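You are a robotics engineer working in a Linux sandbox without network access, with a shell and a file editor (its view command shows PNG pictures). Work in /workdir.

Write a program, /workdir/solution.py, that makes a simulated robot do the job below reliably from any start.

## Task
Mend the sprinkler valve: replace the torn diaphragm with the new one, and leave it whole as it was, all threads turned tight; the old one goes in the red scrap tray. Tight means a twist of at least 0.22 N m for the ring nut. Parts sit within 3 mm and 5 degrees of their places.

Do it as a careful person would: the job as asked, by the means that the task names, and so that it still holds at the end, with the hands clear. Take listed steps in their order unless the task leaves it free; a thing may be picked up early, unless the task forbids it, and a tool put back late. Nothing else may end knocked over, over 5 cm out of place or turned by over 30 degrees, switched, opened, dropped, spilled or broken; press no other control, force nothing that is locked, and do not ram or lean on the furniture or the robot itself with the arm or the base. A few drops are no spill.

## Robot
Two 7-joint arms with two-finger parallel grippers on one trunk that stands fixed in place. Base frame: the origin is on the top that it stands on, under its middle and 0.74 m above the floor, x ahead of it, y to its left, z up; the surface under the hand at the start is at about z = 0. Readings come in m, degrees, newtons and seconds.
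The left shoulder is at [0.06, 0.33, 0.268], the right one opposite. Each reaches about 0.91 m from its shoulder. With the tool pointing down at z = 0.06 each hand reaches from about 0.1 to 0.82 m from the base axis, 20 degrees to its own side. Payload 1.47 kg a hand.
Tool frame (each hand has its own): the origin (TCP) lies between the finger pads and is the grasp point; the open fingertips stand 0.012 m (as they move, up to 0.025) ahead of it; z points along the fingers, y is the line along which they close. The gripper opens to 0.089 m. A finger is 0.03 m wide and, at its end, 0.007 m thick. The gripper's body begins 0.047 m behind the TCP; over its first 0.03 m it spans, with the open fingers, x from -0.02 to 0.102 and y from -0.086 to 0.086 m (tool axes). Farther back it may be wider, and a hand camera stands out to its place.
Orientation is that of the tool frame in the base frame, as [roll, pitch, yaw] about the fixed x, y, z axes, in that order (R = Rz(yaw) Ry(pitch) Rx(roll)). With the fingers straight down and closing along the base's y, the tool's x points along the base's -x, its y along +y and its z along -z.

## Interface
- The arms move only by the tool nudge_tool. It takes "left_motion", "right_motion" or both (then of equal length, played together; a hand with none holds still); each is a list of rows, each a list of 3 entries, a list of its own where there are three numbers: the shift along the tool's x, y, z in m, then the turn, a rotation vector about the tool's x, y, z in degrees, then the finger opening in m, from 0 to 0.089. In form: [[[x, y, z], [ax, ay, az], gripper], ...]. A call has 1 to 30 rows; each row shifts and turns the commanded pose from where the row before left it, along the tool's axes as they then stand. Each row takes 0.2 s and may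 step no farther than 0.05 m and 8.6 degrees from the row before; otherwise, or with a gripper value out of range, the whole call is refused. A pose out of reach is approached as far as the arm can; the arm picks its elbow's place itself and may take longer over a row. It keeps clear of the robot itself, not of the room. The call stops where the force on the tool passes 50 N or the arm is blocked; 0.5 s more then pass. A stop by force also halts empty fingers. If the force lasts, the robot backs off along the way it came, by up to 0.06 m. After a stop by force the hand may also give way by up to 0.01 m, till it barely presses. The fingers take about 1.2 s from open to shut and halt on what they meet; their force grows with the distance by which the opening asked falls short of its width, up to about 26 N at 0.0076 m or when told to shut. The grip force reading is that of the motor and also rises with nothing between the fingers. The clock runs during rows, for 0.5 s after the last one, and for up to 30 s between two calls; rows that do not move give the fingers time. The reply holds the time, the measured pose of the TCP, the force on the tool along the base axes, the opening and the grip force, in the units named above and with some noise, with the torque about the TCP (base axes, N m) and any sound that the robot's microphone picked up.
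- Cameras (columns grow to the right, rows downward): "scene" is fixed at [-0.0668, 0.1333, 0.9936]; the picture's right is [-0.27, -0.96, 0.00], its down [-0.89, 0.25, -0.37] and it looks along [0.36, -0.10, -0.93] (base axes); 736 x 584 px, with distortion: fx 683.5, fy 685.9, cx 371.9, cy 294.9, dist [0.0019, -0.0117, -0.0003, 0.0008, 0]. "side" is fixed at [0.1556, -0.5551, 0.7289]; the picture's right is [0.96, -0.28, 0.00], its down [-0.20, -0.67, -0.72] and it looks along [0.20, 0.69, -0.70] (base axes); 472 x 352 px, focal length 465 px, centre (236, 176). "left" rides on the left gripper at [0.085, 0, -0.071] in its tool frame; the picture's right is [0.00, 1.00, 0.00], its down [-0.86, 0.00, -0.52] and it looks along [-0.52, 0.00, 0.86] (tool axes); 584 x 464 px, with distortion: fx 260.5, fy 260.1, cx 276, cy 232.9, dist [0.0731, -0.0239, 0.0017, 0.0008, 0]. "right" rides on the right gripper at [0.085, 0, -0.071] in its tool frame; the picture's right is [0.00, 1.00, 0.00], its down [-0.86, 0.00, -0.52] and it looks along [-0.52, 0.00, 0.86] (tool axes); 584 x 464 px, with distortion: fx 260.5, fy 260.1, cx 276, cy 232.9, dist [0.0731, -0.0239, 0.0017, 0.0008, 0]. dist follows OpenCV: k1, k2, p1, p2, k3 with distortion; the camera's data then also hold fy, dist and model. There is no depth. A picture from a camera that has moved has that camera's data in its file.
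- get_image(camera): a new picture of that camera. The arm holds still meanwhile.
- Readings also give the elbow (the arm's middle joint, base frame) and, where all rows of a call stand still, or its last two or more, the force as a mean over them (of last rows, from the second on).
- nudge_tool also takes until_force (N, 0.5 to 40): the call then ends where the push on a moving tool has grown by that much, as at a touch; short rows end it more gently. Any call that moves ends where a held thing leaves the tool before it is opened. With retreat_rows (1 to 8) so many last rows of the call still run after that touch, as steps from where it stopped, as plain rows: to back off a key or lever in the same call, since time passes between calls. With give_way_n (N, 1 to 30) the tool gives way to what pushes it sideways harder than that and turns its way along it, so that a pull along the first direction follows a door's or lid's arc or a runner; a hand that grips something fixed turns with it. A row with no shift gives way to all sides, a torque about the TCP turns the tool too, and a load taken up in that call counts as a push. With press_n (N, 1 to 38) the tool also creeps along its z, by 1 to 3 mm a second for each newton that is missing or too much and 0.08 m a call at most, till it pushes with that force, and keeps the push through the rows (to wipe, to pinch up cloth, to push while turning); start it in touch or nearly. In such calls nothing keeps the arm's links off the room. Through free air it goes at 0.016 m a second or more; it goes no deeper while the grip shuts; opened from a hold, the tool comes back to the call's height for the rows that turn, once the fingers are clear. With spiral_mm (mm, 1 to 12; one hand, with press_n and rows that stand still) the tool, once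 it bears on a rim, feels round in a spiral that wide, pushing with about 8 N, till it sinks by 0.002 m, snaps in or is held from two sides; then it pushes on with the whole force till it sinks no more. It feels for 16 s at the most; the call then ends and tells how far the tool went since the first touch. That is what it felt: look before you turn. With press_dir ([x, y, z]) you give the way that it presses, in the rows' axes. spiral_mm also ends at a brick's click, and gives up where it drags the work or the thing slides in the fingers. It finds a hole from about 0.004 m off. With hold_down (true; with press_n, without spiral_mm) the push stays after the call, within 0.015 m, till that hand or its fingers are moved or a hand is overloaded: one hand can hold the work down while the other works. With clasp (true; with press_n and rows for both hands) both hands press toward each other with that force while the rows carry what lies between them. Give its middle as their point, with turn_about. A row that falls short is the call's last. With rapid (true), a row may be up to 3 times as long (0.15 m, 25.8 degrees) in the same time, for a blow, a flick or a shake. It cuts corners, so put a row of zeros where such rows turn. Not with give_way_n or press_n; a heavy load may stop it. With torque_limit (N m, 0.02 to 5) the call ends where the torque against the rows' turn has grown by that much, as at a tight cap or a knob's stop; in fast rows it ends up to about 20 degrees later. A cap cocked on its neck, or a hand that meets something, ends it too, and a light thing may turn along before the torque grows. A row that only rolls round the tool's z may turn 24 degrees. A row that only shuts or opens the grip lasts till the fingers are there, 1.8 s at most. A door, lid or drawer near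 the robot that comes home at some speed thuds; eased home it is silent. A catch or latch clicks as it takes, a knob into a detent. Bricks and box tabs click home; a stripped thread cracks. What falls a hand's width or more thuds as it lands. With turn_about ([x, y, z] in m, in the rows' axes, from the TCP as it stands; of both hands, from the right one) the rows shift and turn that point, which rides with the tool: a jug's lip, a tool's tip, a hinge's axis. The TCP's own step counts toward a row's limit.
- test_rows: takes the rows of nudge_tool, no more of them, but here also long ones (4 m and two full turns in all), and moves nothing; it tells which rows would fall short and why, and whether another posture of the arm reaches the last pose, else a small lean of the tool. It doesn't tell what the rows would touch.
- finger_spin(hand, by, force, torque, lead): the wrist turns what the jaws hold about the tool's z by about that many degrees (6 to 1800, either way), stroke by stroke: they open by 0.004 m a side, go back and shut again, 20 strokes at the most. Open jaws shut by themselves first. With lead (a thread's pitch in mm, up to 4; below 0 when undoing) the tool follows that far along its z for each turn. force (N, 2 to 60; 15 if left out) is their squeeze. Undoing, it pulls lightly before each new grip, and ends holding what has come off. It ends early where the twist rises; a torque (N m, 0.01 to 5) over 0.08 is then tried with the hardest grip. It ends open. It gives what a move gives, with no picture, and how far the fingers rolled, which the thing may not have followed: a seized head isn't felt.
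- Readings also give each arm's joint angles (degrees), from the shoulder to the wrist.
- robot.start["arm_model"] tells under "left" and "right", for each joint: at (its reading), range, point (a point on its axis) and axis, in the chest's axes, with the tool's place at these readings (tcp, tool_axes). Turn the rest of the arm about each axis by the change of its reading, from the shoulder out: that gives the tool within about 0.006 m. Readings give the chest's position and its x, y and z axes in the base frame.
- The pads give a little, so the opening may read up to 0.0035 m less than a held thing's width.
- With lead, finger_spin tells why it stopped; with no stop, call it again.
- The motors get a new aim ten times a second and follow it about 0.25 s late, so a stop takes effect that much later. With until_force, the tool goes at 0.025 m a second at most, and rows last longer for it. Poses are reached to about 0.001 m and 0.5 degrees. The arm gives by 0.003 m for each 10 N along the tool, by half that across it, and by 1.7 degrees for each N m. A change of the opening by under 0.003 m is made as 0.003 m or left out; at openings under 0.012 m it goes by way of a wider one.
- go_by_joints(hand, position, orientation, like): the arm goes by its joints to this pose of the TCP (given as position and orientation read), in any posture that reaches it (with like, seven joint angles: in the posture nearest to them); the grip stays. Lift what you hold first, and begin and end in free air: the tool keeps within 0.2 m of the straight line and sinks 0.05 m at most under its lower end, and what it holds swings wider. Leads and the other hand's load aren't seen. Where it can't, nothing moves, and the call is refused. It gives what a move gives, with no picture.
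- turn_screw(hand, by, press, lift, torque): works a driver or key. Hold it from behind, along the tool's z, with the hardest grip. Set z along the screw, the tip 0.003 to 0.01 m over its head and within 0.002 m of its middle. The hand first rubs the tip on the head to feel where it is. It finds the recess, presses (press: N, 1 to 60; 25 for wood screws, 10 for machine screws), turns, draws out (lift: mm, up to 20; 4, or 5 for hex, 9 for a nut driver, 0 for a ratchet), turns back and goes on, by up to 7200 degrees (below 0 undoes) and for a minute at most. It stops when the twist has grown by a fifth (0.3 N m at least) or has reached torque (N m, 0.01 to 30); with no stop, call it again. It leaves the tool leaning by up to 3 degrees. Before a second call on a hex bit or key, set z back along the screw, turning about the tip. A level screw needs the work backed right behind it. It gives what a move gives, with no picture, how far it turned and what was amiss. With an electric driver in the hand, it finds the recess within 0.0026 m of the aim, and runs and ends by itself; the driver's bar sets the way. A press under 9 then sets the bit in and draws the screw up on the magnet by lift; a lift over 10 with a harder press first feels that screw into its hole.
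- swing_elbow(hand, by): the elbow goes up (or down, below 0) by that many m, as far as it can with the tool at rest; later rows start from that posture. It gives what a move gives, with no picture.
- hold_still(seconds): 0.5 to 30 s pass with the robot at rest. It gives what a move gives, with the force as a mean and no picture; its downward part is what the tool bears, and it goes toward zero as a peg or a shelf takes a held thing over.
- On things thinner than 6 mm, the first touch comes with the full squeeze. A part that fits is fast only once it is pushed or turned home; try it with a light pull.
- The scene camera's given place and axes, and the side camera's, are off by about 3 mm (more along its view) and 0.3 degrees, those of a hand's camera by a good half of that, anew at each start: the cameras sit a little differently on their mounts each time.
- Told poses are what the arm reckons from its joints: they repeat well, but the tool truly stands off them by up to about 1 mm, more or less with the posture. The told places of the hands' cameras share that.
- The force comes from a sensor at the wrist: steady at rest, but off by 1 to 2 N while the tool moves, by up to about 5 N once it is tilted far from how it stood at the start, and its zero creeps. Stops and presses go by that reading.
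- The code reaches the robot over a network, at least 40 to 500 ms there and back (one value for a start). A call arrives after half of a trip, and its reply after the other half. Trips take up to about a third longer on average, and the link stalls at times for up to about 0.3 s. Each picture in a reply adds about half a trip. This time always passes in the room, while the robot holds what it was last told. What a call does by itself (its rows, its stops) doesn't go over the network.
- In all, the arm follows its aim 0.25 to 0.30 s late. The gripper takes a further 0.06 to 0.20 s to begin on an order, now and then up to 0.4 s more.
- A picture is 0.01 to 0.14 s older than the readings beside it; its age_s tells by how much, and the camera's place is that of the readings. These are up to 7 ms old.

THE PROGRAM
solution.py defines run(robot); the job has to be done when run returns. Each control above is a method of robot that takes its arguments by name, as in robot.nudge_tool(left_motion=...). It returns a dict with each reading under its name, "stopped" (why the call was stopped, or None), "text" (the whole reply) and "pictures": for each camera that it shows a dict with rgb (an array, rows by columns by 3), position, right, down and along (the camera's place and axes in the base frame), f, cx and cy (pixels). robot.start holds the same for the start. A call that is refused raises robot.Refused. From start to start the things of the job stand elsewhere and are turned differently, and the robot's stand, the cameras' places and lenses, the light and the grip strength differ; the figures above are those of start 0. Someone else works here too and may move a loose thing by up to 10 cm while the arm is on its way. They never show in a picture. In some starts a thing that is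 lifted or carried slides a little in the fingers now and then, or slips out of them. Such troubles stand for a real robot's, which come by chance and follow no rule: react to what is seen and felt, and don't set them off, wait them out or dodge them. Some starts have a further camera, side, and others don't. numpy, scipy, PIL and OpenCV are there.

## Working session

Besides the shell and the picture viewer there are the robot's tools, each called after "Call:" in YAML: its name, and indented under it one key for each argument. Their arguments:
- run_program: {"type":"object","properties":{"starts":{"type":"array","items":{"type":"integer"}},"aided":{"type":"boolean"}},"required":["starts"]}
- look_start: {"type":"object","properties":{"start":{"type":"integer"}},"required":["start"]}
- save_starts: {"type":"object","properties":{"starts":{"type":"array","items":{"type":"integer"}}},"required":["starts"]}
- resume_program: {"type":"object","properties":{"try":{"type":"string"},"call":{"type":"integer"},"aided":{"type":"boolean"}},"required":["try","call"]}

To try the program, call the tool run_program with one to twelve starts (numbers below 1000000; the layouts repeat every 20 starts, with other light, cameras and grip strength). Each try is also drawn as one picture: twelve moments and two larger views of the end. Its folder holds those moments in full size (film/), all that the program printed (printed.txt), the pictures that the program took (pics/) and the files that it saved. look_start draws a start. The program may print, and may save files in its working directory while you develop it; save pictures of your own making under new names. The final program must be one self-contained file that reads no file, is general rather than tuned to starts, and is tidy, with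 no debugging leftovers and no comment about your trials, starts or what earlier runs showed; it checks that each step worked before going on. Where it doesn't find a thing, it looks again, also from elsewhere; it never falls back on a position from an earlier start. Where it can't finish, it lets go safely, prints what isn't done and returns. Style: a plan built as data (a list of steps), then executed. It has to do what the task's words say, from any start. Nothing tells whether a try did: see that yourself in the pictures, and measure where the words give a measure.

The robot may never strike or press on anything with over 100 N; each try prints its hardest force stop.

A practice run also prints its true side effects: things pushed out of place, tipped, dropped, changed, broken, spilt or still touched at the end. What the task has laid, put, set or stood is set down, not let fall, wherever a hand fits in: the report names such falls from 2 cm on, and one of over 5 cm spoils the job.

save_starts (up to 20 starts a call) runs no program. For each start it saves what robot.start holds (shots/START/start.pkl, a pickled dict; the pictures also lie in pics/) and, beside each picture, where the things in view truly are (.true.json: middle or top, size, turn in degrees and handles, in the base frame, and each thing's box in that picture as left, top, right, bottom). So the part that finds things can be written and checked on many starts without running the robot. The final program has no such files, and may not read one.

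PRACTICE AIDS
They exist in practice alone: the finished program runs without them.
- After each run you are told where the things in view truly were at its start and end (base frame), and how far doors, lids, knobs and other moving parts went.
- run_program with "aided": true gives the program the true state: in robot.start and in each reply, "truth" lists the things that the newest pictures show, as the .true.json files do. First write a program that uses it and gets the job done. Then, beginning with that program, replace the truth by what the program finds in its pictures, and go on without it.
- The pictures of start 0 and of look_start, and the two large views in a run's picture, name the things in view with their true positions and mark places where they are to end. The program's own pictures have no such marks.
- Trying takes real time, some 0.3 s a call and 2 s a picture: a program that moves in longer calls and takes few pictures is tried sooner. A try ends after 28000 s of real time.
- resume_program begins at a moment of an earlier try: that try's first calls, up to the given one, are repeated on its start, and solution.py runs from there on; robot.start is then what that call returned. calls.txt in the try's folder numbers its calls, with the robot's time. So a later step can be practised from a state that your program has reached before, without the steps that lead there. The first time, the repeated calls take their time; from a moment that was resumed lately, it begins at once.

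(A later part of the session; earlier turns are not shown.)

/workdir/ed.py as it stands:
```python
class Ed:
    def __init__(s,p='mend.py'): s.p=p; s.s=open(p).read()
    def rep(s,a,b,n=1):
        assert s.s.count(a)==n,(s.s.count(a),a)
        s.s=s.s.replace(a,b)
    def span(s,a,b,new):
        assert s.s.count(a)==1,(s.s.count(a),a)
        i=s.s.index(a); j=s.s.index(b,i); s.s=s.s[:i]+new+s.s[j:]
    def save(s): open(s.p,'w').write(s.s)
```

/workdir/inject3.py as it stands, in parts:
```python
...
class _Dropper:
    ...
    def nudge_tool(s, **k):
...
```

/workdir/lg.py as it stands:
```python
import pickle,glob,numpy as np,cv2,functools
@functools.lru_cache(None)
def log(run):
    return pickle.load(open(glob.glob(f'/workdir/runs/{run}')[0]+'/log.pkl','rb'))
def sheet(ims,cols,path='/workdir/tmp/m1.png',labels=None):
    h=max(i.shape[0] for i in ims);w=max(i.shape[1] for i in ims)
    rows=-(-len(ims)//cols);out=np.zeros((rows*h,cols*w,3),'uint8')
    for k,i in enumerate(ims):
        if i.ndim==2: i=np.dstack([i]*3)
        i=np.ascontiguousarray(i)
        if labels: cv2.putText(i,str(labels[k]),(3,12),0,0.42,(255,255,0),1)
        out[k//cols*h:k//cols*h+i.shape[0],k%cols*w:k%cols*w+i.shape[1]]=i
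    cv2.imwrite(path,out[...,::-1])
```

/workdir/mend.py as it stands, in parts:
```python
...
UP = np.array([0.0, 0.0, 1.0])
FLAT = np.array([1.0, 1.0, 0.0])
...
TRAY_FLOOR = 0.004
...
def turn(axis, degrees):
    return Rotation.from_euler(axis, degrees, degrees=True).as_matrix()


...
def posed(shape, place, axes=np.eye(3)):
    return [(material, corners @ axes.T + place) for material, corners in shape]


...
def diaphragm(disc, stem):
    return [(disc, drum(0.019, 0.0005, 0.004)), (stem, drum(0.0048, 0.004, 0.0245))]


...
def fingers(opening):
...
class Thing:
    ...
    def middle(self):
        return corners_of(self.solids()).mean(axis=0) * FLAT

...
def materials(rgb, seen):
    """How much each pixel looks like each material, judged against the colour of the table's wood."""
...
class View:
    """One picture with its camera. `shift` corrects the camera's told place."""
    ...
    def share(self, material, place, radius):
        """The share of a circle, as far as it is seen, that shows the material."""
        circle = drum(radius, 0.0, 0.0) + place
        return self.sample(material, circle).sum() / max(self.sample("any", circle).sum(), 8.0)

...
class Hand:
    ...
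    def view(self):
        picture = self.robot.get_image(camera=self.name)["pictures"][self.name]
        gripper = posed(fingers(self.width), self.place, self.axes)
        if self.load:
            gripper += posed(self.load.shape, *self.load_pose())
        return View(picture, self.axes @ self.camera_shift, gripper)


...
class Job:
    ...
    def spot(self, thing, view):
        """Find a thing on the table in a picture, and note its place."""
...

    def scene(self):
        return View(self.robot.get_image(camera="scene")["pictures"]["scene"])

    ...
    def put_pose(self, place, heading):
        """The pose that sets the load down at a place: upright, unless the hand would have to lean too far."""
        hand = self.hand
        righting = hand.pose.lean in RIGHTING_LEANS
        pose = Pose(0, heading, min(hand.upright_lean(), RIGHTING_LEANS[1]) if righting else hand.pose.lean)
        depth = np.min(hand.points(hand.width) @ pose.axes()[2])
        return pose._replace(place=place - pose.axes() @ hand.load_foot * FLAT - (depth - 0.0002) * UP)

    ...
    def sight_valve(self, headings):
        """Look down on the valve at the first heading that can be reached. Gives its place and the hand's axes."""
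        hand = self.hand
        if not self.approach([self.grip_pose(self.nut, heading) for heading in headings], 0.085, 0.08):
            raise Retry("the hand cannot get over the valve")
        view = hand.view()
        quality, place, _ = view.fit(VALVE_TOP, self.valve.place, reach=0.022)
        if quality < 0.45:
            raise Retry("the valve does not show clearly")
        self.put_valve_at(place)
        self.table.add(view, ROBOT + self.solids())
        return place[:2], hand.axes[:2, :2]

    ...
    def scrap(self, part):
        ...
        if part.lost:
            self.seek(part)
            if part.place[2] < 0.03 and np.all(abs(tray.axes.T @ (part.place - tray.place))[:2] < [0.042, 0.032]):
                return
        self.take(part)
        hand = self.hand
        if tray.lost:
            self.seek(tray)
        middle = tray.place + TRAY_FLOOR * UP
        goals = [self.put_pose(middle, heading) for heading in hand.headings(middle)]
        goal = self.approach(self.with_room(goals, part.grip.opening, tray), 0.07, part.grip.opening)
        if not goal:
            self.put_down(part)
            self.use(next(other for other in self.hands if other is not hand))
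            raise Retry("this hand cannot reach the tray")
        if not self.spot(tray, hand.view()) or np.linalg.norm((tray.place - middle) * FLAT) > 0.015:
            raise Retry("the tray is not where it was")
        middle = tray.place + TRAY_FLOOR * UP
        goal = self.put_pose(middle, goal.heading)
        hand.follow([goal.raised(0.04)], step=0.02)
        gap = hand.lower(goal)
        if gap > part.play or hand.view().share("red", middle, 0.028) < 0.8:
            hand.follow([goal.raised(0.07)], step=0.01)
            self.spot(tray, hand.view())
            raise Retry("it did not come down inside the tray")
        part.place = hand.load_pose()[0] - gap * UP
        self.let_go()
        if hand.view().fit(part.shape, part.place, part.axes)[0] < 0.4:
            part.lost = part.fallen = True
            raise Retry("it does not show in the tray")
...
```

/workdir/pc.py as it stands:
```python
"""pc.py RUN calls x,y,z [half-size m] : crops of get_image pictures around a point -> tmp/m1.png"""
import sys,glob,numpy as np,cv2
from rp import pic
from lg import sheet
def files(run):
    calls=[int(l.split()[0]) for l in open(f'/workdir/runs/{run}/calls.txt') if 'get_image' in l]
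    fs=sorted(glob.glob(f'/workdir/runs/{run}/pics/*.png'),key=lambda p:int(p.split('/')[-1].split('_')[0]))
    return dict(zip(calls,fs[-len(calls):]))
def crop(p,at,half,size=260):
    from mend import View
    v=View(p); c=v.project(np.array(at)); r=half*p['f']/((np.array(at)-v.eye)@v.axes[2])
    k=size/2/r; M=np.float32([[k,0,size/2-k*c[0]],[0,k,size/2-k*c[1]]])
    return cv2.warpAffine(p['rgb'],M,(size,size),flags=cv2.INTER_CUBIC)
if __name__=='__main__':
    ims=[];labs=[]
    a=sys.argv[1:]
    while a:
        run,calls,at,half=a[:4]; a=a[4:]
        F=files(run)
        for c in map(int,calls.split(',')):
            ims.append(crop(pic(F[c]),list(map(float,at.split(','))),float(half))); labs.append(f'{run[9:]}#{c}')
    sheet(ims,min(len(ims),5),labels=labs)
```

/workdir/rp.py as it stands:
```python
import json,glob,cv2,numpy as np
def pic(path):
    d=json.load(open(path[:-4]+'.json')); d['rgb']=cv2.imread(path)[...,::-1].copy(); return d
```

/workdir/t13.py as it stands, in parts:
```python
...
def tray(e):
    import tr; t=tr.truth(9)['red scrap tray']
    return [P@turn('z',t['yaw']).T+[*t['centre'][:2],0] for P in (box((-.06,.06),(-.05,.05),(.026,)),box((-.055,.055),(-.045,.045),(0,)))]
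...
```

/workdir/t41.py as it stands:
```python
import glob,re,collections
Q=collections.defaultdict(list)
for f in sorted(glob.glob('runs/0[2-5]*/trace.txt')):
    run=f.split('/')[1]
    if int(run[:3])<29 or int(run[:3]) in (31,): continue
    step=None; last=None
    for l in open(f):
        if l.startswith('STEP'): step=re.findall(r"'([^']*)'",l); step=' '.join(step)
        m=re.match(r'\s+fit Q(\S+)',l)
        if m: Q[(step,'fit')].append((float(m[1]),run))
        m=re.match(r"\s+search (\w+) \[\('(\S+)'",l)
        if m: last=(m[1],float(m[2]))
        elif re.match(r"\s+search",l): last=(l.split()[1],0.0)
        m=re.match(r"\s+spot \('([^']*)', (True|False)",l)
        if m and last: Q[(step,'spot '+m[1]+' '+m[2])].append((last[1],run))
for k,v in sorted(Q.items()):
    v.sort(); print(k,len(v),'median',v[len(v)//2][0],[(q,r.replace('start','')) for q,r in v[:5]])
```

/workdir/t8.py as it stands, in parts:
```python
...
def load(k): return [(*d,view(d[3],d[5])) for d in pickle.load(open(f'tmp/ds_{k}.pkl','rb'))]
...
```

```bash
cd /workdir && sed -i 's/step=None; last/step=""; last/' t41.py && python3 t41.py
```

```text
('', 'spot tray True') 3 median 0.96 [(0.95, '040_12'), (0.96, '039_12'), (1.08, '038_125')]
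('centre_on_valve', 'fit') 172 median 0.76 [(0.64, '037_127'), (0.64, '042_127'), (0.65, '037_128'), (0.66, '036_110'), (0.66, '042_152')]
('insert bonnet', 'fit') 78 median 0.91 [(0.63, '045_152'), (0.64, '042_127'), (0.65, '037_128'), (0.66, '037_127'), (0.68, '037_129')]
('insert bonnet', 'spot bonnet False') 8 median 0.3 [(0.0, '046_152'), (0.0, '046_152'), (0.27, '046_152'), (0.28, '046_152'), (0.3, '046_152')]
('insert bonnet', 'spot bonnet True') 132 median 0.93 [(0.47, '038_125'), (0.48, '037_125'), (0.5, '037_125'), (0.53, '037_125'), (0.59, '029_48')]
('insert new diaphragm', 'fit') 98 median 0.65 [(0.0, '036_110'), (0.0, '045_152'), (0.48, '046_152'), (0.55, '030_77'), (0.55, '042_137')]
('insert new diaphragm', 'spot new diaphragm False') 1 median 0.0 [(0.0, '035_112')]
('insert new diaphragm', 'spot new diaphragm True') 167 median 0.95 [(0.56, '045_172'), (0.82, '046_152'), (0.84, '046_152'), (0.85, '037_128'), (0.85, '046_152')]
('insert spring', 'fit') 74 median 0.86 [(0.55, '030_52'), (0.68, '030_77'), (0.71, '030_56'), (0.73, '030_63'), (0.73, '037_121')]
('insert spring', 'spot spring True') 89 median 0.98 [(0.61, '037_126'), (0.62, '030_54'), (0.68, '037_126'), (0.73, '037_126'), (0.73, '037_126')]
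('scrap torn diaphragm', 'fit') 71 median 0.88 [(0.71, '030_56'), (0.75, '037_121'), (0.75, '041_150'), (0.76, '029_51'), (0.77, '045_172')]
('scrap torn diaphragm', 'spot tray True') 73 median 0.86 [(0.63, '045_152'), (0.66, '037_127'), (0.66, '042_127'), (0.67, '036_110'), (0.67, '037_128')]
('screw_on ring nut', 'fit') 82 median 0.67 [(0.38, '045_152'), (0.39, '045_152'), (0.39, '045_152'), (0.39, '045_152'), (0.39, '045_152')]
('screw_on ring nut', 'spot ring nut True') 109 median 0.8 [(0.57, '045_152'), (0.58, '045_152'), (0.59, '045_152'), (0.59, '045_152'), (0.59, '045_152')]
('set_aside bonnet', 'spot bonnet False') 14 median 0.0 [(0.0, '029_41'), (0.0, '029_41'), (0.0, '035_112'), (0.0, '035_112'), (0.0, '035_116')]
('set_aside bonnet', 'spot bonnet True') 84 median 0.94 [(0.57, '045_172'), (0.58, '035_116'), (0.61, '045_172'), (0.64, '035_112'), (0.7, '046_152')]
('set_aside ring nut', 'spot ring nut False') 2 median 0.45 [(0.44, '046_15'), (0.45, '035_110')]
('set_aside ring nut', 'spot ring nut True') 104 median 0.78 [(0.46, '046_15'), (0.54, '035_110'), (0.55, '035_110'), (0.56, '035_110'), (0.57, '035_105')]
('set_aside spring', 'spot spring False') 2 median 0.56 [(0.0, '039_12'), (0.56, '039_12')]
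('set_aside spring', 'spot spring True') 94 median 0.96 [(0.47, '040_12'), (0.51, '040_12'), (0.52, '039_12'), (0.53, '039_12'), (0.61, '040_12')]
('survey', 'spot new diaphragm False') 4 median 0.26 [(0.0, '029_41'), (0.0, '029_41'), (0.26, '029_41'), (0.28, '029_41')]
('survey', 'spot new diaphragm True') 81 median 1.05 [(0.75, '037_130'), (0.75, '045_130'), (0.91, '041_150'), (0.91, '042_150'), (0.91, '045_150')]
('survey', 'spot tray True') 81 median 0.99 [(0.69, '037_123'), (0.83, '030_63'), (0.86, '030_77'), (0.87, '029_41'), (0.87, '029_51')]
('survey', 'spot valve False') 1 median 0.39 [(0.39, '030_57')]
('survey', 'spot valve True') 81 median 0.6 [(0.46, '030_57'), (0.49, '041_132'), (0.49, '042_132'), (0.49, '045_132'), (0.51, '041_133')]
('withdraw', 'fit') 70 median 0.77 [(0.71, '052_6'), (0.73, '030_53'), (0.73, '030_56'), (0.73, '037_127'), (0.73, '045_152')]
```

```bash
cd /workdir && python3 - <<'E'
import json
from pc import files
from rp import pic
from lg import sheet
from mend import *
ims=[];labs=[]
for run in ('048_start223','053_start226','053_start233'):
    F=files(run)
    for c,f in F.items():
        if 85<c<105 and 'scene' not in f:
            p=pic(f)
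            if 0.17<p['position'][2]<0.2 and (materials(p['rgb'],np.ones(p['rgb'].shape[:2],np.float32))['red'][150:260,220:340]>0.3).mean()>0.3:
                ims.append(p['rgb']); labs.append(f'{run} #{c}'); break
F=files('054_start237')
for c in F:
    if 104<c<130: ims.append(pic(F[c])['rgb']); labs.append(f'237 #{c}')
sheet([cv2.resize(i,(438,348)) for i in ims],4,labels=labs)
E
```

```text
(no output)
```

View /workdir/tmp/m1.png

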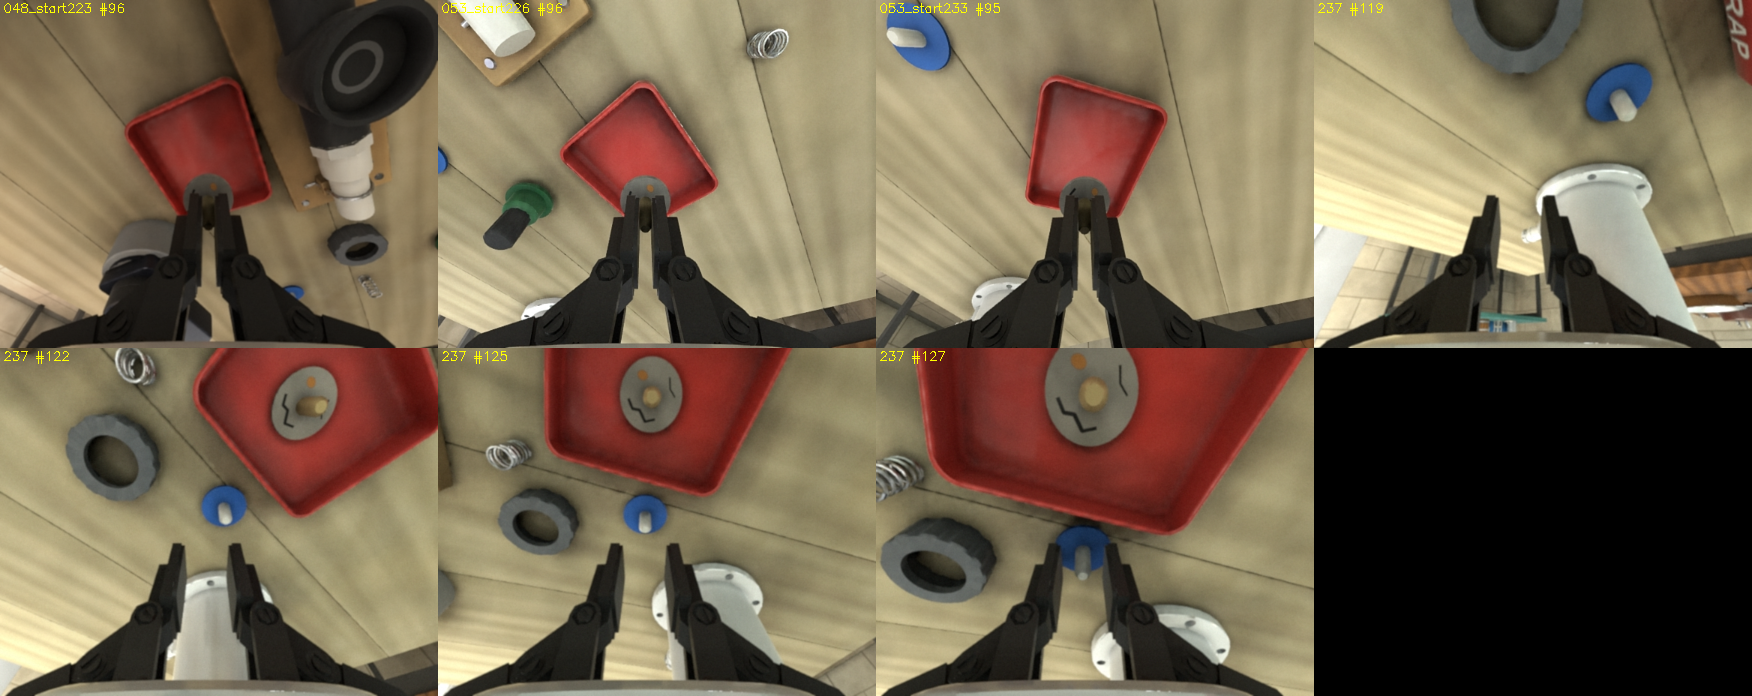

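```bash
cd /workdir && cat > e39.py <<'E'
from ed import Ed
e=Ed()
e.rep('''    def scene(self):
''','''    def shows_tray(self, view):
        """Whether the tray's floor, and no table, shows around its middle. A sheen may wash out much of its red."""
        red, wood = (view.share(material, self.tray.place + TRAY_FLOOR * UP, 0.028) for material in ("red", "wood"))
        return red > 0.25 and wood < 0.15

    def scene(self):
''')
e.rep('''        if not self.spot(tray, hand.view()) or np.linalg.norm((tray.place - middle) * FLAT) > 0.015:
''','''        view = hand.view()
        tray.lost = not (self.spot(tray, view) or self.shows_tray(view))
        if tray.lost or np.linalg.norm((tray.place - middle) * FLAT) > 0.015:
''')
e.rep('''        middle = tray.place + TRAY_FLOOR * UP
        goal = self.put_pose(middle, goal.heading)
''','''        goal = self.put_pose(tray.place + TRAY_FLOOR * UP, goal.heading)
''')
e.rep('''hand.view().share("red", middle, 0.028) < 0.8:''','''not self.shows_tray(hand.view()):''')
e.save()
E
python3 e39.py && python3 -m py_compile mend.py && awk 'length>120' mend.py; diff old_mend_053.py mend.py; cp mend.py solution.py
cat > t43.py <<'E'
# shows_tray on true placements, and on places shifted off the tray
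import glob,json,numpy as np
from pc import files
from rp import pic
from mend import *
def tool(p):
    ax=np.array([p['right'],p['down'],p['along']])
    R=ax.T@np.array([[0,1,0],[-0.856,0,-0.517],[-0.517,0,0.856]])
    return np.array(p['position'])-R@np.array([0.085,0,-0.071]),R
class J: pass
def ok(v,place):
    j=J(); j.tray=J(); j.tray.place=place*FLAT; return bool(Job.shows_tray(j,v))
good=[];hov=[];off={d:[] for d in (0.03,0.05,0.06,0.07,0.09)}; bare=[]
for d in sorted(glob.glob('runs/04[78]_*')+glob.glob('runs/05[34]_*')):
    F=files(d.split('/')[1]); cs=list(F); done=False
    for i,c in enumerate(cs):
        f=F[c]
        if 'scene' in f: continue
        if not 0.105<json.load(open(f[:-3]+'json'))['position'][2]<0.122: continue
        p=pic(f); at,R=tool(p); foot=at*FLAT+0.004*UP
        v=View(p,0.0,posed(fingers(0.0084),at,R)+posed(diaphragm('worn','any'),foot))
        if v.share('red',foot,0.04)<0.3 or v.share('wood',foot,0.028)>0.3: bare.append(ok(v,foot)); continue
        if done: continue
        done=True; good.append(ok(v,foot))
        p=pic(F[cs[i-1]]); a,R=tool(p)
        v=View(p,0.0,posed(fingers(0.0084),a,R)+posed(diaphragm('worn','any'),a-0.039*UP))
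        hov.append(ok(v,foot))
        for dist in off: off[dist]+=[ok(v,foot+turn('z',t)@[dist,0,0]) for t in range(0,360,45)]
print('in tray',sum(good),len(good),'hover',sum(hov),len(hov),'on table',sum(bare),len(bare),{k:round(np.mean(x),2) for k,x in off.items()})
E
python3 t43.py
```

```text
728a729,733
>     def shows_tray(self, view):
>         """Whether the tray's floor, and no table, shows around its middle. A sheen may wash out much of its red."""
>         red, wood = (view.share(material, self.tray.place + TRAY_FLOOR * UP, 0.028) for material in ("red", "wood"))
>         return red > 0.25 and wood < 0.15
> 
1178c1183,1185
<         if not self.spot(tray, hand.view()) or np.linalg.norm((tray.place - middle) * FLAT) > 0.015:
---
>         view = hand.view()
>         tray.lost = not (self.spot(tray, view) or self.shows_tray(view))
>         if tray.lost or np.linalg.norm((tray.place - middle) * FLAT) > 0.015:
1180,1181c1187
<         middle = tray.place + TRAY_FLOOR * UP
<         goal = self.put_pose(middle, goal.heading)
---
>         goal = self.put_pose(tray.place + TRAY_FLOOR * UP, goal.heading)
1184c1190
<         if gap > part.play or hand.view().share("red", middle, 0.028) < 0.8:
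---
>         if gap > part.play or not self.shows_tray(hand.view()):
in tray 47 47 hover 47 47 on table 0 86 {0.03: np.float64(0.9), 0.05: np.float64(0.31), 0.06: np.float64(0.12), 0.07: np.float64(0.03), 0.09: np.float64(0.0)}
```

Call:
run_program:
  starts: [236,248,249,250,251,252,253,254,255,256,257,258]

```text
start 236: the program ran to its end; ended at 404 s after 193 calls; force stops 0; side effects: none; picture: runs/055_start236/film.png
truly, at the start (base frame, m): new diaphragm middle [0.128, -0.024, 0.014], turned 162.0 degrees; valve bonnet middle [0.33, 0.12, 0.107], turned -90.0 degrees; ring nut middle [0.33, 0.12, 0.082], turned -90.0 degrees; red scrap tray top [0.279, -0.174, 0.004], turned 150.0 degrees; red scrap tray middle [0.279, -0.174, 0.013], turned 150.0 degrees; leaflet middle [0.575, 0.032, 0.133], turned -93.0 degrees
truly, at the end (base frame, m): new diaphragm middle [0.33, 0.12, 0.084], turned 164.0 degrees; valve bonnet middle [0.33, 0.12, 0.107], turned -90.0 degrees; ring nut middle [0.33, 0.12, 0.082], turned 74.0 degrees; torn diaphragm middle [0.279, -0.176, 0.018], turned -90.0 degrees; red scrap tray top [0.279, -0.174, 0.004], turned 150.0 degrees; leaflet middle [0.575, 0.032, 0.133], turned -93.0 degrees; red scrap tray middle [0.279, -0.174, 0.013], turned 150.0 degrees
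insert new diaphragm: it is not where it was; trying again
The valve is mended and tight, and the torn diaphragm is in the scrap tray.

start 248: the program ran to its end; ended at 400 s after 195 calls; force stops 0; side effects: none; picture: runs/055_start248/film.png
truly, at the start (base frame, m): new diaphragm middle [0.231, -0.328, 0.014], turned -93.0 degrees; valve bonnet middle [0.23, 0.07, 0.107], turned -90.0 degrees; ring nut middle [0.23, 0.07, 0.082], turned -90.0 degrees; red scrap tray top [0.258, -0.146, 0.004], turned -6.0 degrees; leaflet middle [0.485, 0.102, 0.133], turned -99.0 degrees; red scrap tray middle [0.258, -0.146, 0.013], turned -6.0 degrees
truly, at the end (base frame, m): new diaphragm middle [0.23, 0.071, 0.084], turned -94.0 degrees; valve bonnet middle [0.23, 0.07, 0.107], turned -91.0 degrees; ring nut middle [0.23, 0.07, 0.082], turned 80.0 degrees; torn diaphragm middle [0.26, -0.146, 0.018], turned -89.0 degrees; red scrap tray top [0.258, -0.146, 0.004], turned -6.0 degrees; leaflet middle [0.485, 0.102, 0.133], turned -99.0 degrees; red scrap tray middle [0.258, -0.146, 0.013], turned -6.0 degrees
The valve is mended and tight, and the torn diaphragm is in the scrap tray.

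start 249: the program ran to its end; ended at 392 s after 199 calls; force stops 0; side effects: none; picture: runs/055_start249/film.png
truly, at the start (base frame, m): new diaphragm middle [0.171, -0.042, 0.014], turned 89.0 degrees; valve bonnet middle [0.28, 0.12, 0.107], turned -90.0 degrees; ring nut middle [0.28, 0.12, 0.082], turned -90.0 degrees; red scrap tray top [0.225, -0.16, 0.004], turned -175.0 degrees; leaflet middle [0.556, 0.007, 0.133], turned -90.0 degrees; red scrap tray middle [0.225, -0.16, 0.013], turned -175.0 degrees
truly, at the end (base frame, m): new diaphragm middle [0.28, 0.12, 0.084], turned 90.0 degrees; valve bonnet middle [0.28, 0.12, 0.107], turned -92.0 degrees; ring nut middle [0.28, 0.12, 0.082], turned 69.0 degrees; torn diaphragm middle [0.227, -0.16, 0.018], turned -106.0 degrees; red scrap tray top [0.225, -0.16, 0.004], turned -175.0 degrees; leaflet middle [0.556, 0.007, 0.133], turned -90.0 degrees; red scrap tray middle [0.225, -0.16, 0.013], turned -175.0 degrees
insert new diaphragm: it is not where it was; trying again
The valve is mended and tight, and the torn diaphragm is in the scrap tray.

start 250: the program ran to its end; ended at 523 s after 212 calls; force stops 0; side effects: none; picture: runs/055_start250/film.png
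truly, at the start (base frame, m): new diaphragm middle [0.089, -0.048, 0.014], turned 15.0 degrees; valve bonnet middle [0.23, 0.17, 0.107], turned -90.0 degrees; ring nut middle [0.23, 0.17, 0.082], turned -90.0 degrees; red scrap tray top [0.202, -0.103, 0.004], turned 90.0 degrees; leaflet middle [0.453, 0.2, 0.133], turned -76.0 degrees; red scrap tray middle [0.202, -0.103, 0.013], turned 90.0 degrees
truly, at the end (base frame, m): new diaphragm middle [0.23, 0.17, 0.084], turned -16.0 degrees; valve bonnet middle [0.23, 0.17, 0.107], turned -91.0 degrees; ring nut middle [0.23, 0.17, 0.082], turned 66.0 degrees; torn diaphragm middle [0.203, -0.101, 0.018], turned -91.0 degrees; red scrap tray top [0.202, -0.103, 0.004], turned 90.0 degrees; leaflet middle [0.453, 0.2, 0.133], turned -76.0 degrees; red scrap tray middle [0.202, -0.103, 0.013], turned 90.0 degrees
insert new diaphragm: it has to be taken anew, straight and by the main hand; trying again
The valve is mended and tight, and the torn diaphragm is in the scrap tray.

start 251: the program ran to its end; ended at 423 s after 195 calls; force stops 0; side effects: none; picture: runs/055_start251/film.png
truly, at the start (base frame, m): new diaphragm middle [0.221, -0.166, 0.014], turned -31.0 degrees; valve bonnet middle [0.28, 0.07, 0.107], turned -90.0 degrees; ring nut middle [0.28, 0.07, 0.082], turned -90.0 degrees; red scrap tray top [0.34, -0.2, 0.004], turned -90.0 degrees; leaflet middle [0.544, 0.144, 0.133], turned -102.0 degrees; red scrap tray middle [0.34, -0.2, 0.013], turned -90.0 degrees
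truly, at the end (base frame, m): new diaphragm middle [0.28, 0.069, 0.084], turned -32.0 degrees; valve bonnet middle [0.28, 0.07, 0.107], turned -90.0 degrees; ring nut middle [0.28, 0.07, 0.082], turned 80.0 degrees; torn diaphragm middle [0.341, -0.2, 0.018], turned -90.0 degrees; red scrap tray top [0.34, -0.2, 0.004], turned -90.0 degrees; leaflet middle [0.544, 0.144, 0.133], turned -102.0 degrees; red scrap tray middle [0.34, -0.2, 0.013], turned -90.0 degrees
The valve is mended and tight, and the torn diaphragm is in the scrap tray.

start 252: the program ran to its end; ended at 491 s after 230 calls; force stops 0; side effects: none; picture: runs/055_start252/film.png
truly, at the start (base frame, m): new diaphragm middle [0.327, 0.154, 0.014], turned -153.0 degrees; valve bonnet middle [0.23, 0.22, 0.107], turned -90.0 degrees; ring nut middle [0.23, 0.22, 0.082], turned -90.0 degrees; red scrap tray top [0.29, -0.05, 0.004], turned -90.0 degrees; red scrap tray middle [0.29, -0.05, 0.013], turned -90.0 degrees; leaflet middle [0.513, 0.301, 0.133], turned -86.0 degrees
truly, at the end (base frame, m): new diaphragm middle [0.23, 0.221, 0.084], turned -153.0 degrees; valve bonnet middle [0.23, 0.221, 0.107], turned -90.0 degrees; ring nut middle [0.23, 0.22, 0.082], turned 62.0 degrees; torn diaphragm middle [0.29, -0.051, 0.018], turned -89.0 degrees; red scrap tray top [0.29, -0.05, 0.004], turned -90.0 degrees; leaflet middle [0.513, 0.301, 0.133], turned -86.0 degrees; red scrap tray middle [0.29, -0.05, 0.013], turned -90.0 degrees
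set aside spring: it slipped out of the fingers; trying again
insert new diaphragm: it is not where it was; trying again
insert spring: it has to be taken anew, straight and by the main hand; trying again
The valve is mended and tight, and the torn diaphragm is in the scrap tray.

start 253: the program ran to its end; ended at 445 s after 235 calls; force stops 0; side effects: none; picture: runs/055_start253/film.png
truly, at the start (base frame, m): new diaphragm middle [0.212, -0.009, 0.014], turned 147.0 degrees; valve bonnet middle [0.38, 0.12, 0.107], turned -90.0 degrees; ring nut middle [0.38, 0.12, 0.082], turned -90.0 degrees; red scrap tray top [0.282, -0.142, 0.004], turned -131.0 degrees; red scrap tray middle [0.282, -0.142, 0.013], turned -131.0 degrees; leaflet middle [0.607, 0.096, 0.133], turned -106.0 degrees
truly, at the end (base frame, m): new diaphragm middle [0.38, 0.119, 0.084], turned 146.0 degrees; valve bonnet middle [0.38, 0.12, 0.107], turned -90.0 degrees; ring nut middle [0.38, 0.12, 0.082], turned 76.0 degrees; torn diaphragm middle [0.282, -0.143, 0.018], turned -106.0 degrees; red scrap tray top [0.282, -0.143, 0.004], turned -131.0 degrees; leaflet middle [0.607, 0.096, 0.133], turned -106.0 degrees; red scrap tray middle [0.282, -0.143, 0.013], turned -131.0 degrees
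insert bonnet: it slipped out of the fingers; trying again
insert bonnet: the fingers did not get hold of it; trying again
insert bonnet: it has to be taken anew, straight and by the main hand; trying again
The valve is mended and tight, and the torn diaphragm is in the scrap tray.

start 254: the program ran to its end; ended at 428 s after 195 calls; force stops 0; side effects: none; picture: runs/055_start254/film.png
truly, at the start (base frame, m): new diaphragm middle [0.289, -0.11, 0.014], turned -34.0 degrees; valve bonnet middle [0.33, 0.12, 0.107], turned -90.0 degrees; ring nut middle [0.33, 0.12, 0.082], turned -90.0 degrees; red scrap tray top [0.39, -0.15, 0.004], turned -90.0 degrees; leaflet middle [0.542, 0.233, 0.133], turned -91.0 degrees; red scrap tray middle [0.39, -0.15, 0.013], turned -90.0 degrees
truly, at the end (base frame, m): new diaphragm middle [0.33, 0.12, 0.084], turned -34.0 degrees; valve bonnet middle [0.33, 0.12, 0.107], turned -90.0 degrees; ring nut middle [0.33, 0.12, 0.082], turned 60.0 degrees; torn diaphragm middle [0.39, -0.15, 0.018], turned -90.0 degrees; red scrap tray top [0.39, -0.15, 0.004], turned -90.0 degrees; leaflet middle [0.542, 0.233, 0.133], turned -91.0 degrees; red scrap tray middle [0.39, -0.15, 0.013], turned -90.0 degrees
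The valve is mended and tight, and the torn diaphragm is in the scrap tray.

start 255: the program ran to its end; ended at 399 s after 190 calls; force stops 0; side effects: none; picture: runs/055_start255/film.png
truly, at the start (base frame, m): new diaphragm middle [0.147, 0.031, 0.014], turned 69.0 degrees; valve bonnet middle [0.23, 0.07, 0.107], turned -90.0 degrees; ring nut middle [0.23, 0.07, 0.082], turned -90.0 degrees; red scrap tray top [0.186, -0.182, 0.004], turned -153.0 degrees; leaflet middle [0.472, -0.028, 0.133], turned -100.0 degrees; red scrap tray middle [0.186, -0.182, 0.013], turned -153.0 degrees
truly, at the end (base frame, m): new diaphragm middle [0.231, 0.07, 0.084], turned 70.0 degrees; valve bonnet middle [0.23, 0.071, 0.107], turned -91.0 degrees; ring nut middle [0.23, 0.07, 0.082], turned 76.0 degrees; torn diaphragm middle [0.184, -0.183, 0.018], turned -89.0 degrees; red scrap tray top [0.186, -0.182, 0.004], turned -153.0 degrees; leaflet middle [0.472, -0.028, 0.133], turned -100.0 degrees; red scrap tray middle [0.186, -0.182, 0.013], turned -153.0 degrees
The valve is mended and tight, and the torn diaphragm is in the scrap tray.

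start 256: the program ran to its end; ended at 517 s after 251 calls; force stops 0; side effects: none; picture: runs/055_start256/film.png
truly, at the start (base frame, m): new diaphragm middle [0.128, -0.024, 0.014], turned 162.0 degrees; valve bonnet middle [0.33, 0.12, 0.107], turned -90.0 degrees; ring nut middle [0.33, 0.12, 0.082], turned -90.0 degrees; red scrap tray top [0.279, -0.174, 0.004], turned 150.0 degrees; red scrap tray middle [0.279, -0.174, 0.013], turned 150.0 degrees; leaflet middle [0.575, 0.032, 0.133], turned -93.0 degrees
truly, at the end (base frame, m): new diaphragm middle [0.329, 0.12, 0.084], turned 159.0 degrees; valve bonnet middle [0.33, 0.12, 0.107], turned -93.0 degrees; ring nut middle [0.33, 0.12, 0.082], turned 64.0 degrees; torn diaphragm middle [0.278, -0.175, 0.018], turned -85.0 degrees; red scrap tray top [0.279, -0.174, 0.004], turned 150.0 degrees; leaflet middle [0.575, 0.032, 0.133], turned -93.0 degrees; red scrap tray middle [0.279, -0.174, 0.013], turned 150.0 degrees
insert new diaphragm: it is not where it was; trying again
insert new diaphragm: it slipped out of the fingers; trying again
insert new diaphragm: it has to be taken anew, straight and by the main hand; trying again
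insert spring: it is not where it was; trying again
screw on ring nut: it did not sink into its seat; trying again
The valve is mended and tight, and the torn diaphragm is in the scrap tray.

start 257: the program ran to its end; ended at 491 s after 274 calls; force stops 0; side effects: none; picture: runs/055_start257/film.png
truly, at the start (base frame, m): new diaphragm middle [0.061, -0.209, 0.014], turned 3.0 degrees; valve bonnet middle [0.18, 0.07, 0.107], turned -90.0 degrees; ring nut middle [0.18, 0.07, 0.082], turned -90.0 degrees; red scrap tray top [0.24, -0.2, 0.004], turned -90.0 degrees; leaflet middle [0.391, 0.101, 0.133], turned -96.0 degrees; red scrap tray middle [0.24, -0.2, 0.013], turned -90.0 degrees
truly, at the end (base frame, m): new diaphragm middle [0.18, 0.07, 0.084], turned 80.0 degrees; valve bonnet middle [0.18, 0.07, 0.107], turned -90.0 degrees; ring nut middle [0.18, 0.07, 0.082], turned 82.0 degrees; torn diaphragm middle [0.24, -0.199, 0.018], turned -91.0 degrees; red scrap tray top [0.24, -0.2, 0.004], turned -90.0 degrees; leaflet middle [0.391, 0.101, 0.133], turned -96.0 degrees; red scrap tray middle [0.24, -0.2, 0.013], turned -90.0 degrees
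insert new diaphragm: it is not where it was; trying again
insert new diaphragm: the arm did not get where it was sent; trying again
insert new diaphragm: it has to be taken anew, straight and by the main hand; trying again
The valve is mended and tight, and the torn diaphragm is in the scrap tray.

start 258: the program ran to its end; ended at 390 s after 191 calls; force stops 0; side effects: none; picture: runs/055_start258/film.png
truly, at the start (base frame, m): new diaphragm middle [0.316, 0.018, 0.014], turned 141.0 degrees; valve bonnet middle [0.23, 0.07, 0.107], turned -90.0 degrees; ring nut middle [0.23, 0.07, 0.082], turned -90.0 degrees; red scrap tray top [0.29, -0.2, 0.004], turned -90.0 degrees; leaflet middle [0.494, 0.038, 0.133], turned -80.0 degrees; red scrap tray middle [0.29, -0.2, 0.013], turned -90.0 degrees
truly, at the end (base frame, m): new diaphragm middle [0.23, 0.07, 0.084], turned 140.0 degrees; valve bonnet middle [0.23, 0.07, 0.107], turned -91.0 degrees; ring nut middle [0.23, 0.07, 0.082], turned 132.0 degrees; torn diaphragm middle [0.291, -0.199, 0.018], turned -89.0 degrees; red scrap tray top [0.29, -0.2, 0.004], turned -90.0 degrees; leaflet middle [0.494, 0.038, 0.133], turned -80.0 degrees; red scrap tray middle [0.29, -0.2, 0.013], turned -90.0 degrees
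The valve is mended and tight, and the torn diaphragm is in the scrap tray.
```

```bash
cd /workdir && cp mend.py old_mend_055.py && grep -n finger_spin runs/055_start258/calls.txt runs/055_start251/calls.txt runs/054_start244/calls.txt && cat > probe.py <<'E'
import numpy as np
from scipy.spatial.transform import Rotation
def run(robot):
    s = robot.start
    h = min(("left", "right"), key=lambda n: s[n + "_position"][2])
    print(s["text"][-420:].replace("\n", " | "))
    def show(tag):
        r = robot.get_image(camera=h)
        print(tag, [(t["name"], t.get("centre"), t.get("turn"), t.get("tilt")) for t in r.get("truth", []) if "nut" in t["name"] or "bonnet" in t["name"]])
    show("before")
    r = robot.nudge_tool(**{h + "_motion": [[[0, 0, 0], [0, 0, 0], 0.0]]})
    y0, t0 = r[h + "_orientation"][2], r[h + "_torque"][2]
    print("width", r[h + "_grip_width"], "z", r[h + "_position"][2], "torque", t0)
    for i in range(10):
        r = robot.nudge_tool(**{h + "_motion": [[[0, 0, 0], [0, 0, 1.0], 0.0]] + [[[0, 0, 0], [0, 0, 0], 0.0]] * 2})
        print("turned %.1f twist %.2f" % ((r[h + "_orientation"][2] - y0 + 180) % 360 - 180, r[h + "_torque"][2] - t0))
        if abs(r[h + "_torque"][2] - t0) > 0.35:
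            break
    robot.nudge_tool(**{h + "_motion": [[[0, 0, 0], [0, 0, 0], 0.08]]})
    show("after")
E
cp probe.py solution.py
```

```text
runs/055_start258/calls.txt:187:187 385.5 s finger_spin
runs/055_start251/calls.txt:191:191 417.2 s finger_spin
runs/054_start244/calls.txt:234:234 466.2 s finger_spin
```

Call:
resume_program:
  try: "055_start258"
  call: 187
  aided: true

```text
start 258: the program ran to its end; ended at 391 s after 5 calls; force stops 0; side effects: none; picture: runs/056_start258/film.png
truly, at the start (base frame, m): new diaphragm middle [0.316, 0.018, 0.014], turned 141.0 degrees; valve bonnet middle [0.23, 0.07, 0.107], turned -90.0 degrees; ring nut middle [0.23, 0.07, 0.082], turned -90.0 degrees; red scrap tray top [0.29, -0.2, 0.004], turned -90.0 degrees; leaflet middle [0.494, 0.038, 0.133], turned -80.0 degrees; red scrap tray middle [0.29, -0.2, 0.013], turned -90.0 degrees
truly, at the end (base frame, m): new diaphragm middle [0.23, 0.07, 0.084], turned 140.0 degrees; valve bonnet middle [0.23, 0.07, 0.107], turned -91.0 degrees; ring nut middle [0.23, 0.07, 0.082], turned 132.0 degrees; torn diaphragm middle [0.291, -0.199, 0.018], turned -89.0 degrees; red scrap tray top [0.29, -0.2, 0.004], turned -90.0 degrees; leaflet middle [0.494, 0.038, 0.133], turned -80.0 degrees; red scrap tray middle [0.29, -0.2, 0.013], turned -90.0 degrees
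right_mean force: [-0.18, -0.14, 0.06] | right_torque: [0.01, -0.02, 0.01] | right_grip_width: 0.0888 | right_gripper_force: 0.0 | right_joint angles: [6.8, -42.9, -25.3, 119.8, -17.1, 99.6, -67.8] | right_elbow: [-0.1009, -0.3721, 0.5151] | chest position: [0.0, -0.0, 0.268] | chest axes: [[1.0, 0.0, 0.0], [0.0, 1.0, 0.0], [0.0, 0.0, 1.0]] | fingers rolled: 1.0 | strokes: 2 | stopped: the twist at the wrist rose to the torque asked for
before [('valve bonnet', [0.23, 0.07, 0.107], None, 0), ('ring nut', [0.23, 0.07, 0.082], None, 0)]
width 0.0588 z 0.0995 torque -0.01
turned -0.4 twist 0.39
after [('valve bonnet', [0.23, 0.07, 0.107], None, 0), ('ring nut', [0.23, 0.07, 0.082], None, 0)]
```

Call:
resume_program:
  try: "055_start251"
  call: 191
  aided: true

```text
start 251: the program ran to its end; ended at 433 s after 12 calls; force stops 0; side effects: none; picture: runs/057_start251/film.png
truly, at the start (base frame, m): new diaphragm middle [0.221, -0.166, 0.014], turned -31.0 degrees; valve bonnet middle [0.28, 0.07, 0.107], turned -90.0 degrees; ring nut middle [0.28, 0.07, 0.082], turned -90.0 degrees; red scrap tray top [0.34, -0.2, 0.004], turned -90.0 degrees; leaflet middle [0.544, 0.144, 0.133], turned -102.0 degrees; red scrap tray middle [0.34, -0.2, 0.013], turned -90.0 degrees
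truly, at the end (base frame, m): new diaphragm middle [0.28, 0.069, 0.084], turned -32.0 degrees; valve bonnet middle [0.28, 0.07, 0.107], turned -90.0 degrees; ring nut middle [0.28, 0.07, 0.082], turned 77.0 degrees; torn diaphragm middle [0.341, -0.2, 0.018], turned -90.0 degrees; red scrap tray top [0.34, -0.2, 0.004], turned -90.0 degrees; leaflet middle [0.544, 0.144, 0.133], turned -102.0 degrees; red scrap tray middle [0.34, -0.2, 0.013], turned -90.0 degrees
ht_mean force: [-0.05, -0.19, -0.06] | right_torque: [0.02, 0.0, 0.01] | right_grip_width: 0.0888 | right_gripper_force: 0.0 | right_joint angles: [12.2, -44.8, -27.6, 119.4, -19.6, 101.1, -64.6] | right_elbow: [-0.1039, -0.39, 0.509] | chest position: [-0.0, -0.0001, 0.2681] | chest axes: [[1.0, 0.0, 0.0], [0.0, 1.0, 0.0], [0.0, 0.0, 1.0]] | fingers rolled: 1.0 | strokes: 2 | stopped: the twist at the wrist rose to the torque asked for
before [('valve bonnet', [0.28, 0.07, 0.107], None, 0), ('ring nut', [0.28, 0.07, 0.082], None, 0)]
width 0.0588 z 0.0984 torque 0.11
turned -0.9 twist -0.16
turned -1.7 twist 0.16
turned -2.5 twist 0.20
turned -3.2 twist 0.17
turned -4.1 twist 0.29
turned -5.0 twist 0.20
turned -5.9 twist 0.20
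turned -6.8 twist 0.40
after [('valve bonnet', [0.28, 0.07, 0.107], None, 0), ('ring nut', [0.28, 0.07, 0.082], None, 0)]
```

```bash
cd /workdir && cmp mend.py old_mend_055.py && cat > probe.py <<'E'
import numpy as np
def run(robot):
    s = robot.start
    h = min(("left", "right"), key=lambda n: s[n + "_position"][2])
    def nut():
        r = robot.get_image(camera=h)
        return [t for t in r.get("truth", []) if "nut" in t["name"]]
    def twist():
        rs = [robot.hold_still(seconds=0.5) for _ in range(8)]
        t = np.array([r[h + "_torque"][2] for r in rs])
        return t.mean(), t.std(), rs[-1][h + "_orientation"][2]
    print("before", nut())
    print("open: twist %.2f sd %.2f yaw %.1f" % twist())
    robot.nudge_tool(**{h + "_motion": [[[0, 0, 0], [0, 0, 0], 0.0]]})
    print("shut: twist %.2f sd %.2f yaw %.1f" % twist())
    for i in range(14):
        robot.nudge_tool(**{h + "_motion": [[[0, 0, 0], [0, 0, 1.0], 0.0]]})
        t = twist()
        print("twist %.2f sd %.2f yaw %.1f" % t, [{k: v for k, v in n.items() if "turn" in k or "yaw" in k} for n in nut()])
        if abs(t[0]) > 0.5:
            break
    robot.nudge_tool(**{h + "_motion": [[[0, 0, 0], [0, 0, 0], 0.08]]})
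E
cp probe.py solution.py
```

```text
(no output)
```

Call:
resume_program:
  try: "055_start251"
  call: 191
  aided: true

```text
start 251: the simulator could not run this start; take another
```

Call:
resume_program:
  try: "055_start258"
  call: 187
  aided: true

```text
start 258: the program ran to its end; ended at 458 s after 69 calls; force stops 0; side effects: none; picture: runs/059_start258/film.png
truly, at the start (base frame, m): new diaphragm middle [0.316, 0.018, 0.014], turned 141.0 degrees; valve bonnet middle [0.23, 0.07, 0.107], turned -90.0 degrees; ring nut middle [0.23, 0.07, 0.082], turned -90.0 degrees; red scrap tray top [0.29, -0.2, 0.004], turned -90.0 degrees; leaflet middle [0.494, 0.038, 0.133], turned -80.0 degrees; red scrap tray middle [0.29, -0.2, 0.013], turned -90.0 degrees
truly, at the end (base frame, m): new diaphragm middle [0.23, 0.07, 0.084], turned 140.0 degrees; valve bonnet middle [0.23, 0.07, 0.107], turned -91.0 degrees; ring nut middle [0.23, 0.07, 0.082], turned 130.0 degrees; torn diaphragm middle [0.291, -0.199, 0.018], turned -89.0 degrees; red scrap tray top [0.29, -0.2, 0.004], turned -90.0 degrees; leaflet middle [0.494, 0.038, 0.133], turned -80.0 degrees; red scrap tray middle [0.29, -0.2, 0.013], turned -90.0 degrees
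before [{'name': 'ring nut', 'centre': [0.23, 0.07, 0.082], 'size': [0.059, 0.059, 0.019], 'yaw': 132.0, 'tilt': 0, 'foot_top_z': [0.072, 0.091]}]
open: twist -0.01 sd 0.01 yaw -69.1
shut: twist -0.01 sd 0.00 yaw -69.1
twist 0.32 sd 0.03 yaw -69.6 [{'yaw': 132.0}]
twist 0.32 sd 0.01 yaw -70.6 [{'yaw': 131.0}]
twist 0.35 sd 0.01 yaw -71.5 [{'yaw': 130.0}]
twist 0.50 sd 0.05 yaw -72.7 [{'yaw': 129.0}]
twist 0.64 sd 0.07 yaw -73.3 [{'yaw': 129.0}]
```

```bash
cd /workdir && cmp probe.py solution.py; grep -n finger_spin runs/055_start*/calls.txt
```

```text
runs/055_start236/calls.txt:189:189 398.6 s finger_spin
runs/055_start248/calls.txt:191:191 395.7 s finger_spin
runs/055_start249/calls.txt:195:195 387.1 s finger_spin
runs/055_start250/calls.txt:208:208 516.0 s finger_spin
runs/055_start251/calls.txt:191:191 417.2 s finger_spin
runs/055_start252/calls.txt:226:226 485.7 s finger_spin
runs/055_start253/calls.txt:231:231 440.4 s finger_spin
runs/055_start254/calls.txt:191:191 422.8 s finger_spin
runs/055_start255/calls.txt:186:186 394.2 s finger_spin
runs/055_start256/calls.txt:247:247 511.7 s finger_spin
runs/055_start257/calls.txt:270:270 486.1 s finger_spin
runs/055_start258/calls.txt:187:187 385.5 s finger_spin
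```

Call:
resume_program:
  try: "055_start248"
  call: 191
  aided: true

```text
start 248: the program ran to its end; ended at 557 s after 159 calls; force stops 0; side effects: none; picture: runs/060_start248/film.png
truly, at the start (base frame, m): new diaphragm middle [0.231, -0.328, 0.014], turned -93.0 degrees; valve bonnet middle [0.23, 0.07, 0.107], turned -90.0 degrees; ring nut middle [0.23, 0.07, 0.082], turned -90.0 degrees; red scrap tray top [0.258, -0.146, 0.004], turned -6.0 degrees; leaflet middle [0.485, 0.102, 0.133], turned -99.0 degrees; red scrap tray middle [0.258, -0.146, 0.013], turned -6.0 degrees
truly, at the end (base frame, m): new diaphragm middle [0.23, 0.071, 0.084], turned -94.0 degrees; valve bonnet middle [0.23, 0.07, 0.107], turned -91.0 degrees; ring nut middle [0.23, 0.07, 0.082], turned 77.0 degrees; torn diaphragm middle [0.26, -0.146, 0.018], turned -89.0 degrees; red scrap tray top [0.258, -0.146, 0.004], turned -6.0 degrees; red scrap tray middle [0.258, -0.146, 0.013], turned -6.0 degrees; leaflet middle [0.485, 0.102, 0.133], turned -99.0 degrees
before [{'name': 'ring nut', 'centre': [0.23, 0.07, 0.082], 'size': [0.059, 0.059, 0.019], 'yaw': 80.0, 'tilt': 0, 'foot_top_z': [0.072, 0.091]}]
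open: twist -0.01 sd 0.00 yaw -66.6
shut: twist 0.01 sd 0.17 yaw -66.6
twist 0.07 sd 0.21 yaw -67.6 [{'yaw': 80.0}]
twist -0.05 sd 0.26 yaw -68.5 [{'yaw': 79.0}]
twist 0.02 sd 0.27 yaw -69.5 [{'yaw': 79.0}]
twist 0.08 sd 0.20 yaw -70.5 [{'yaw': 78.0}]
twist 0.00 sd 0.17 yaw -71.7 [{'yaw': 78.0}]
twist 0.09 sd 0.28 yaw -72.5 [{'yaw': 78.0}]
twist 0.12 sd 0.25 yaw -73.3 [{'yaw': 77.0}]
twist 0.14 sd 0.27 yaw -74.6 [{'yaw': 77.0}]
twist 0.06 sd 0.19 yaw -75.4 [{'yaw': 77.0}]
twist 0.01 sd 0.24 yaw -76.8 [{'yaw': 77.0}]
twist 0.01 sd 0.16 yaw -77.8 [{'yaw': 77.0}]
twist -0.10 sd 0.18 yaw -79.0 [{'yaw': 77.0}]
twist -0.01 sd 0.20 yaw -79.5 [{'yaw': 78.0}]
twist 0.09 sd 0.29 yaw -80.5 [{'yaw': 77.0}]
```

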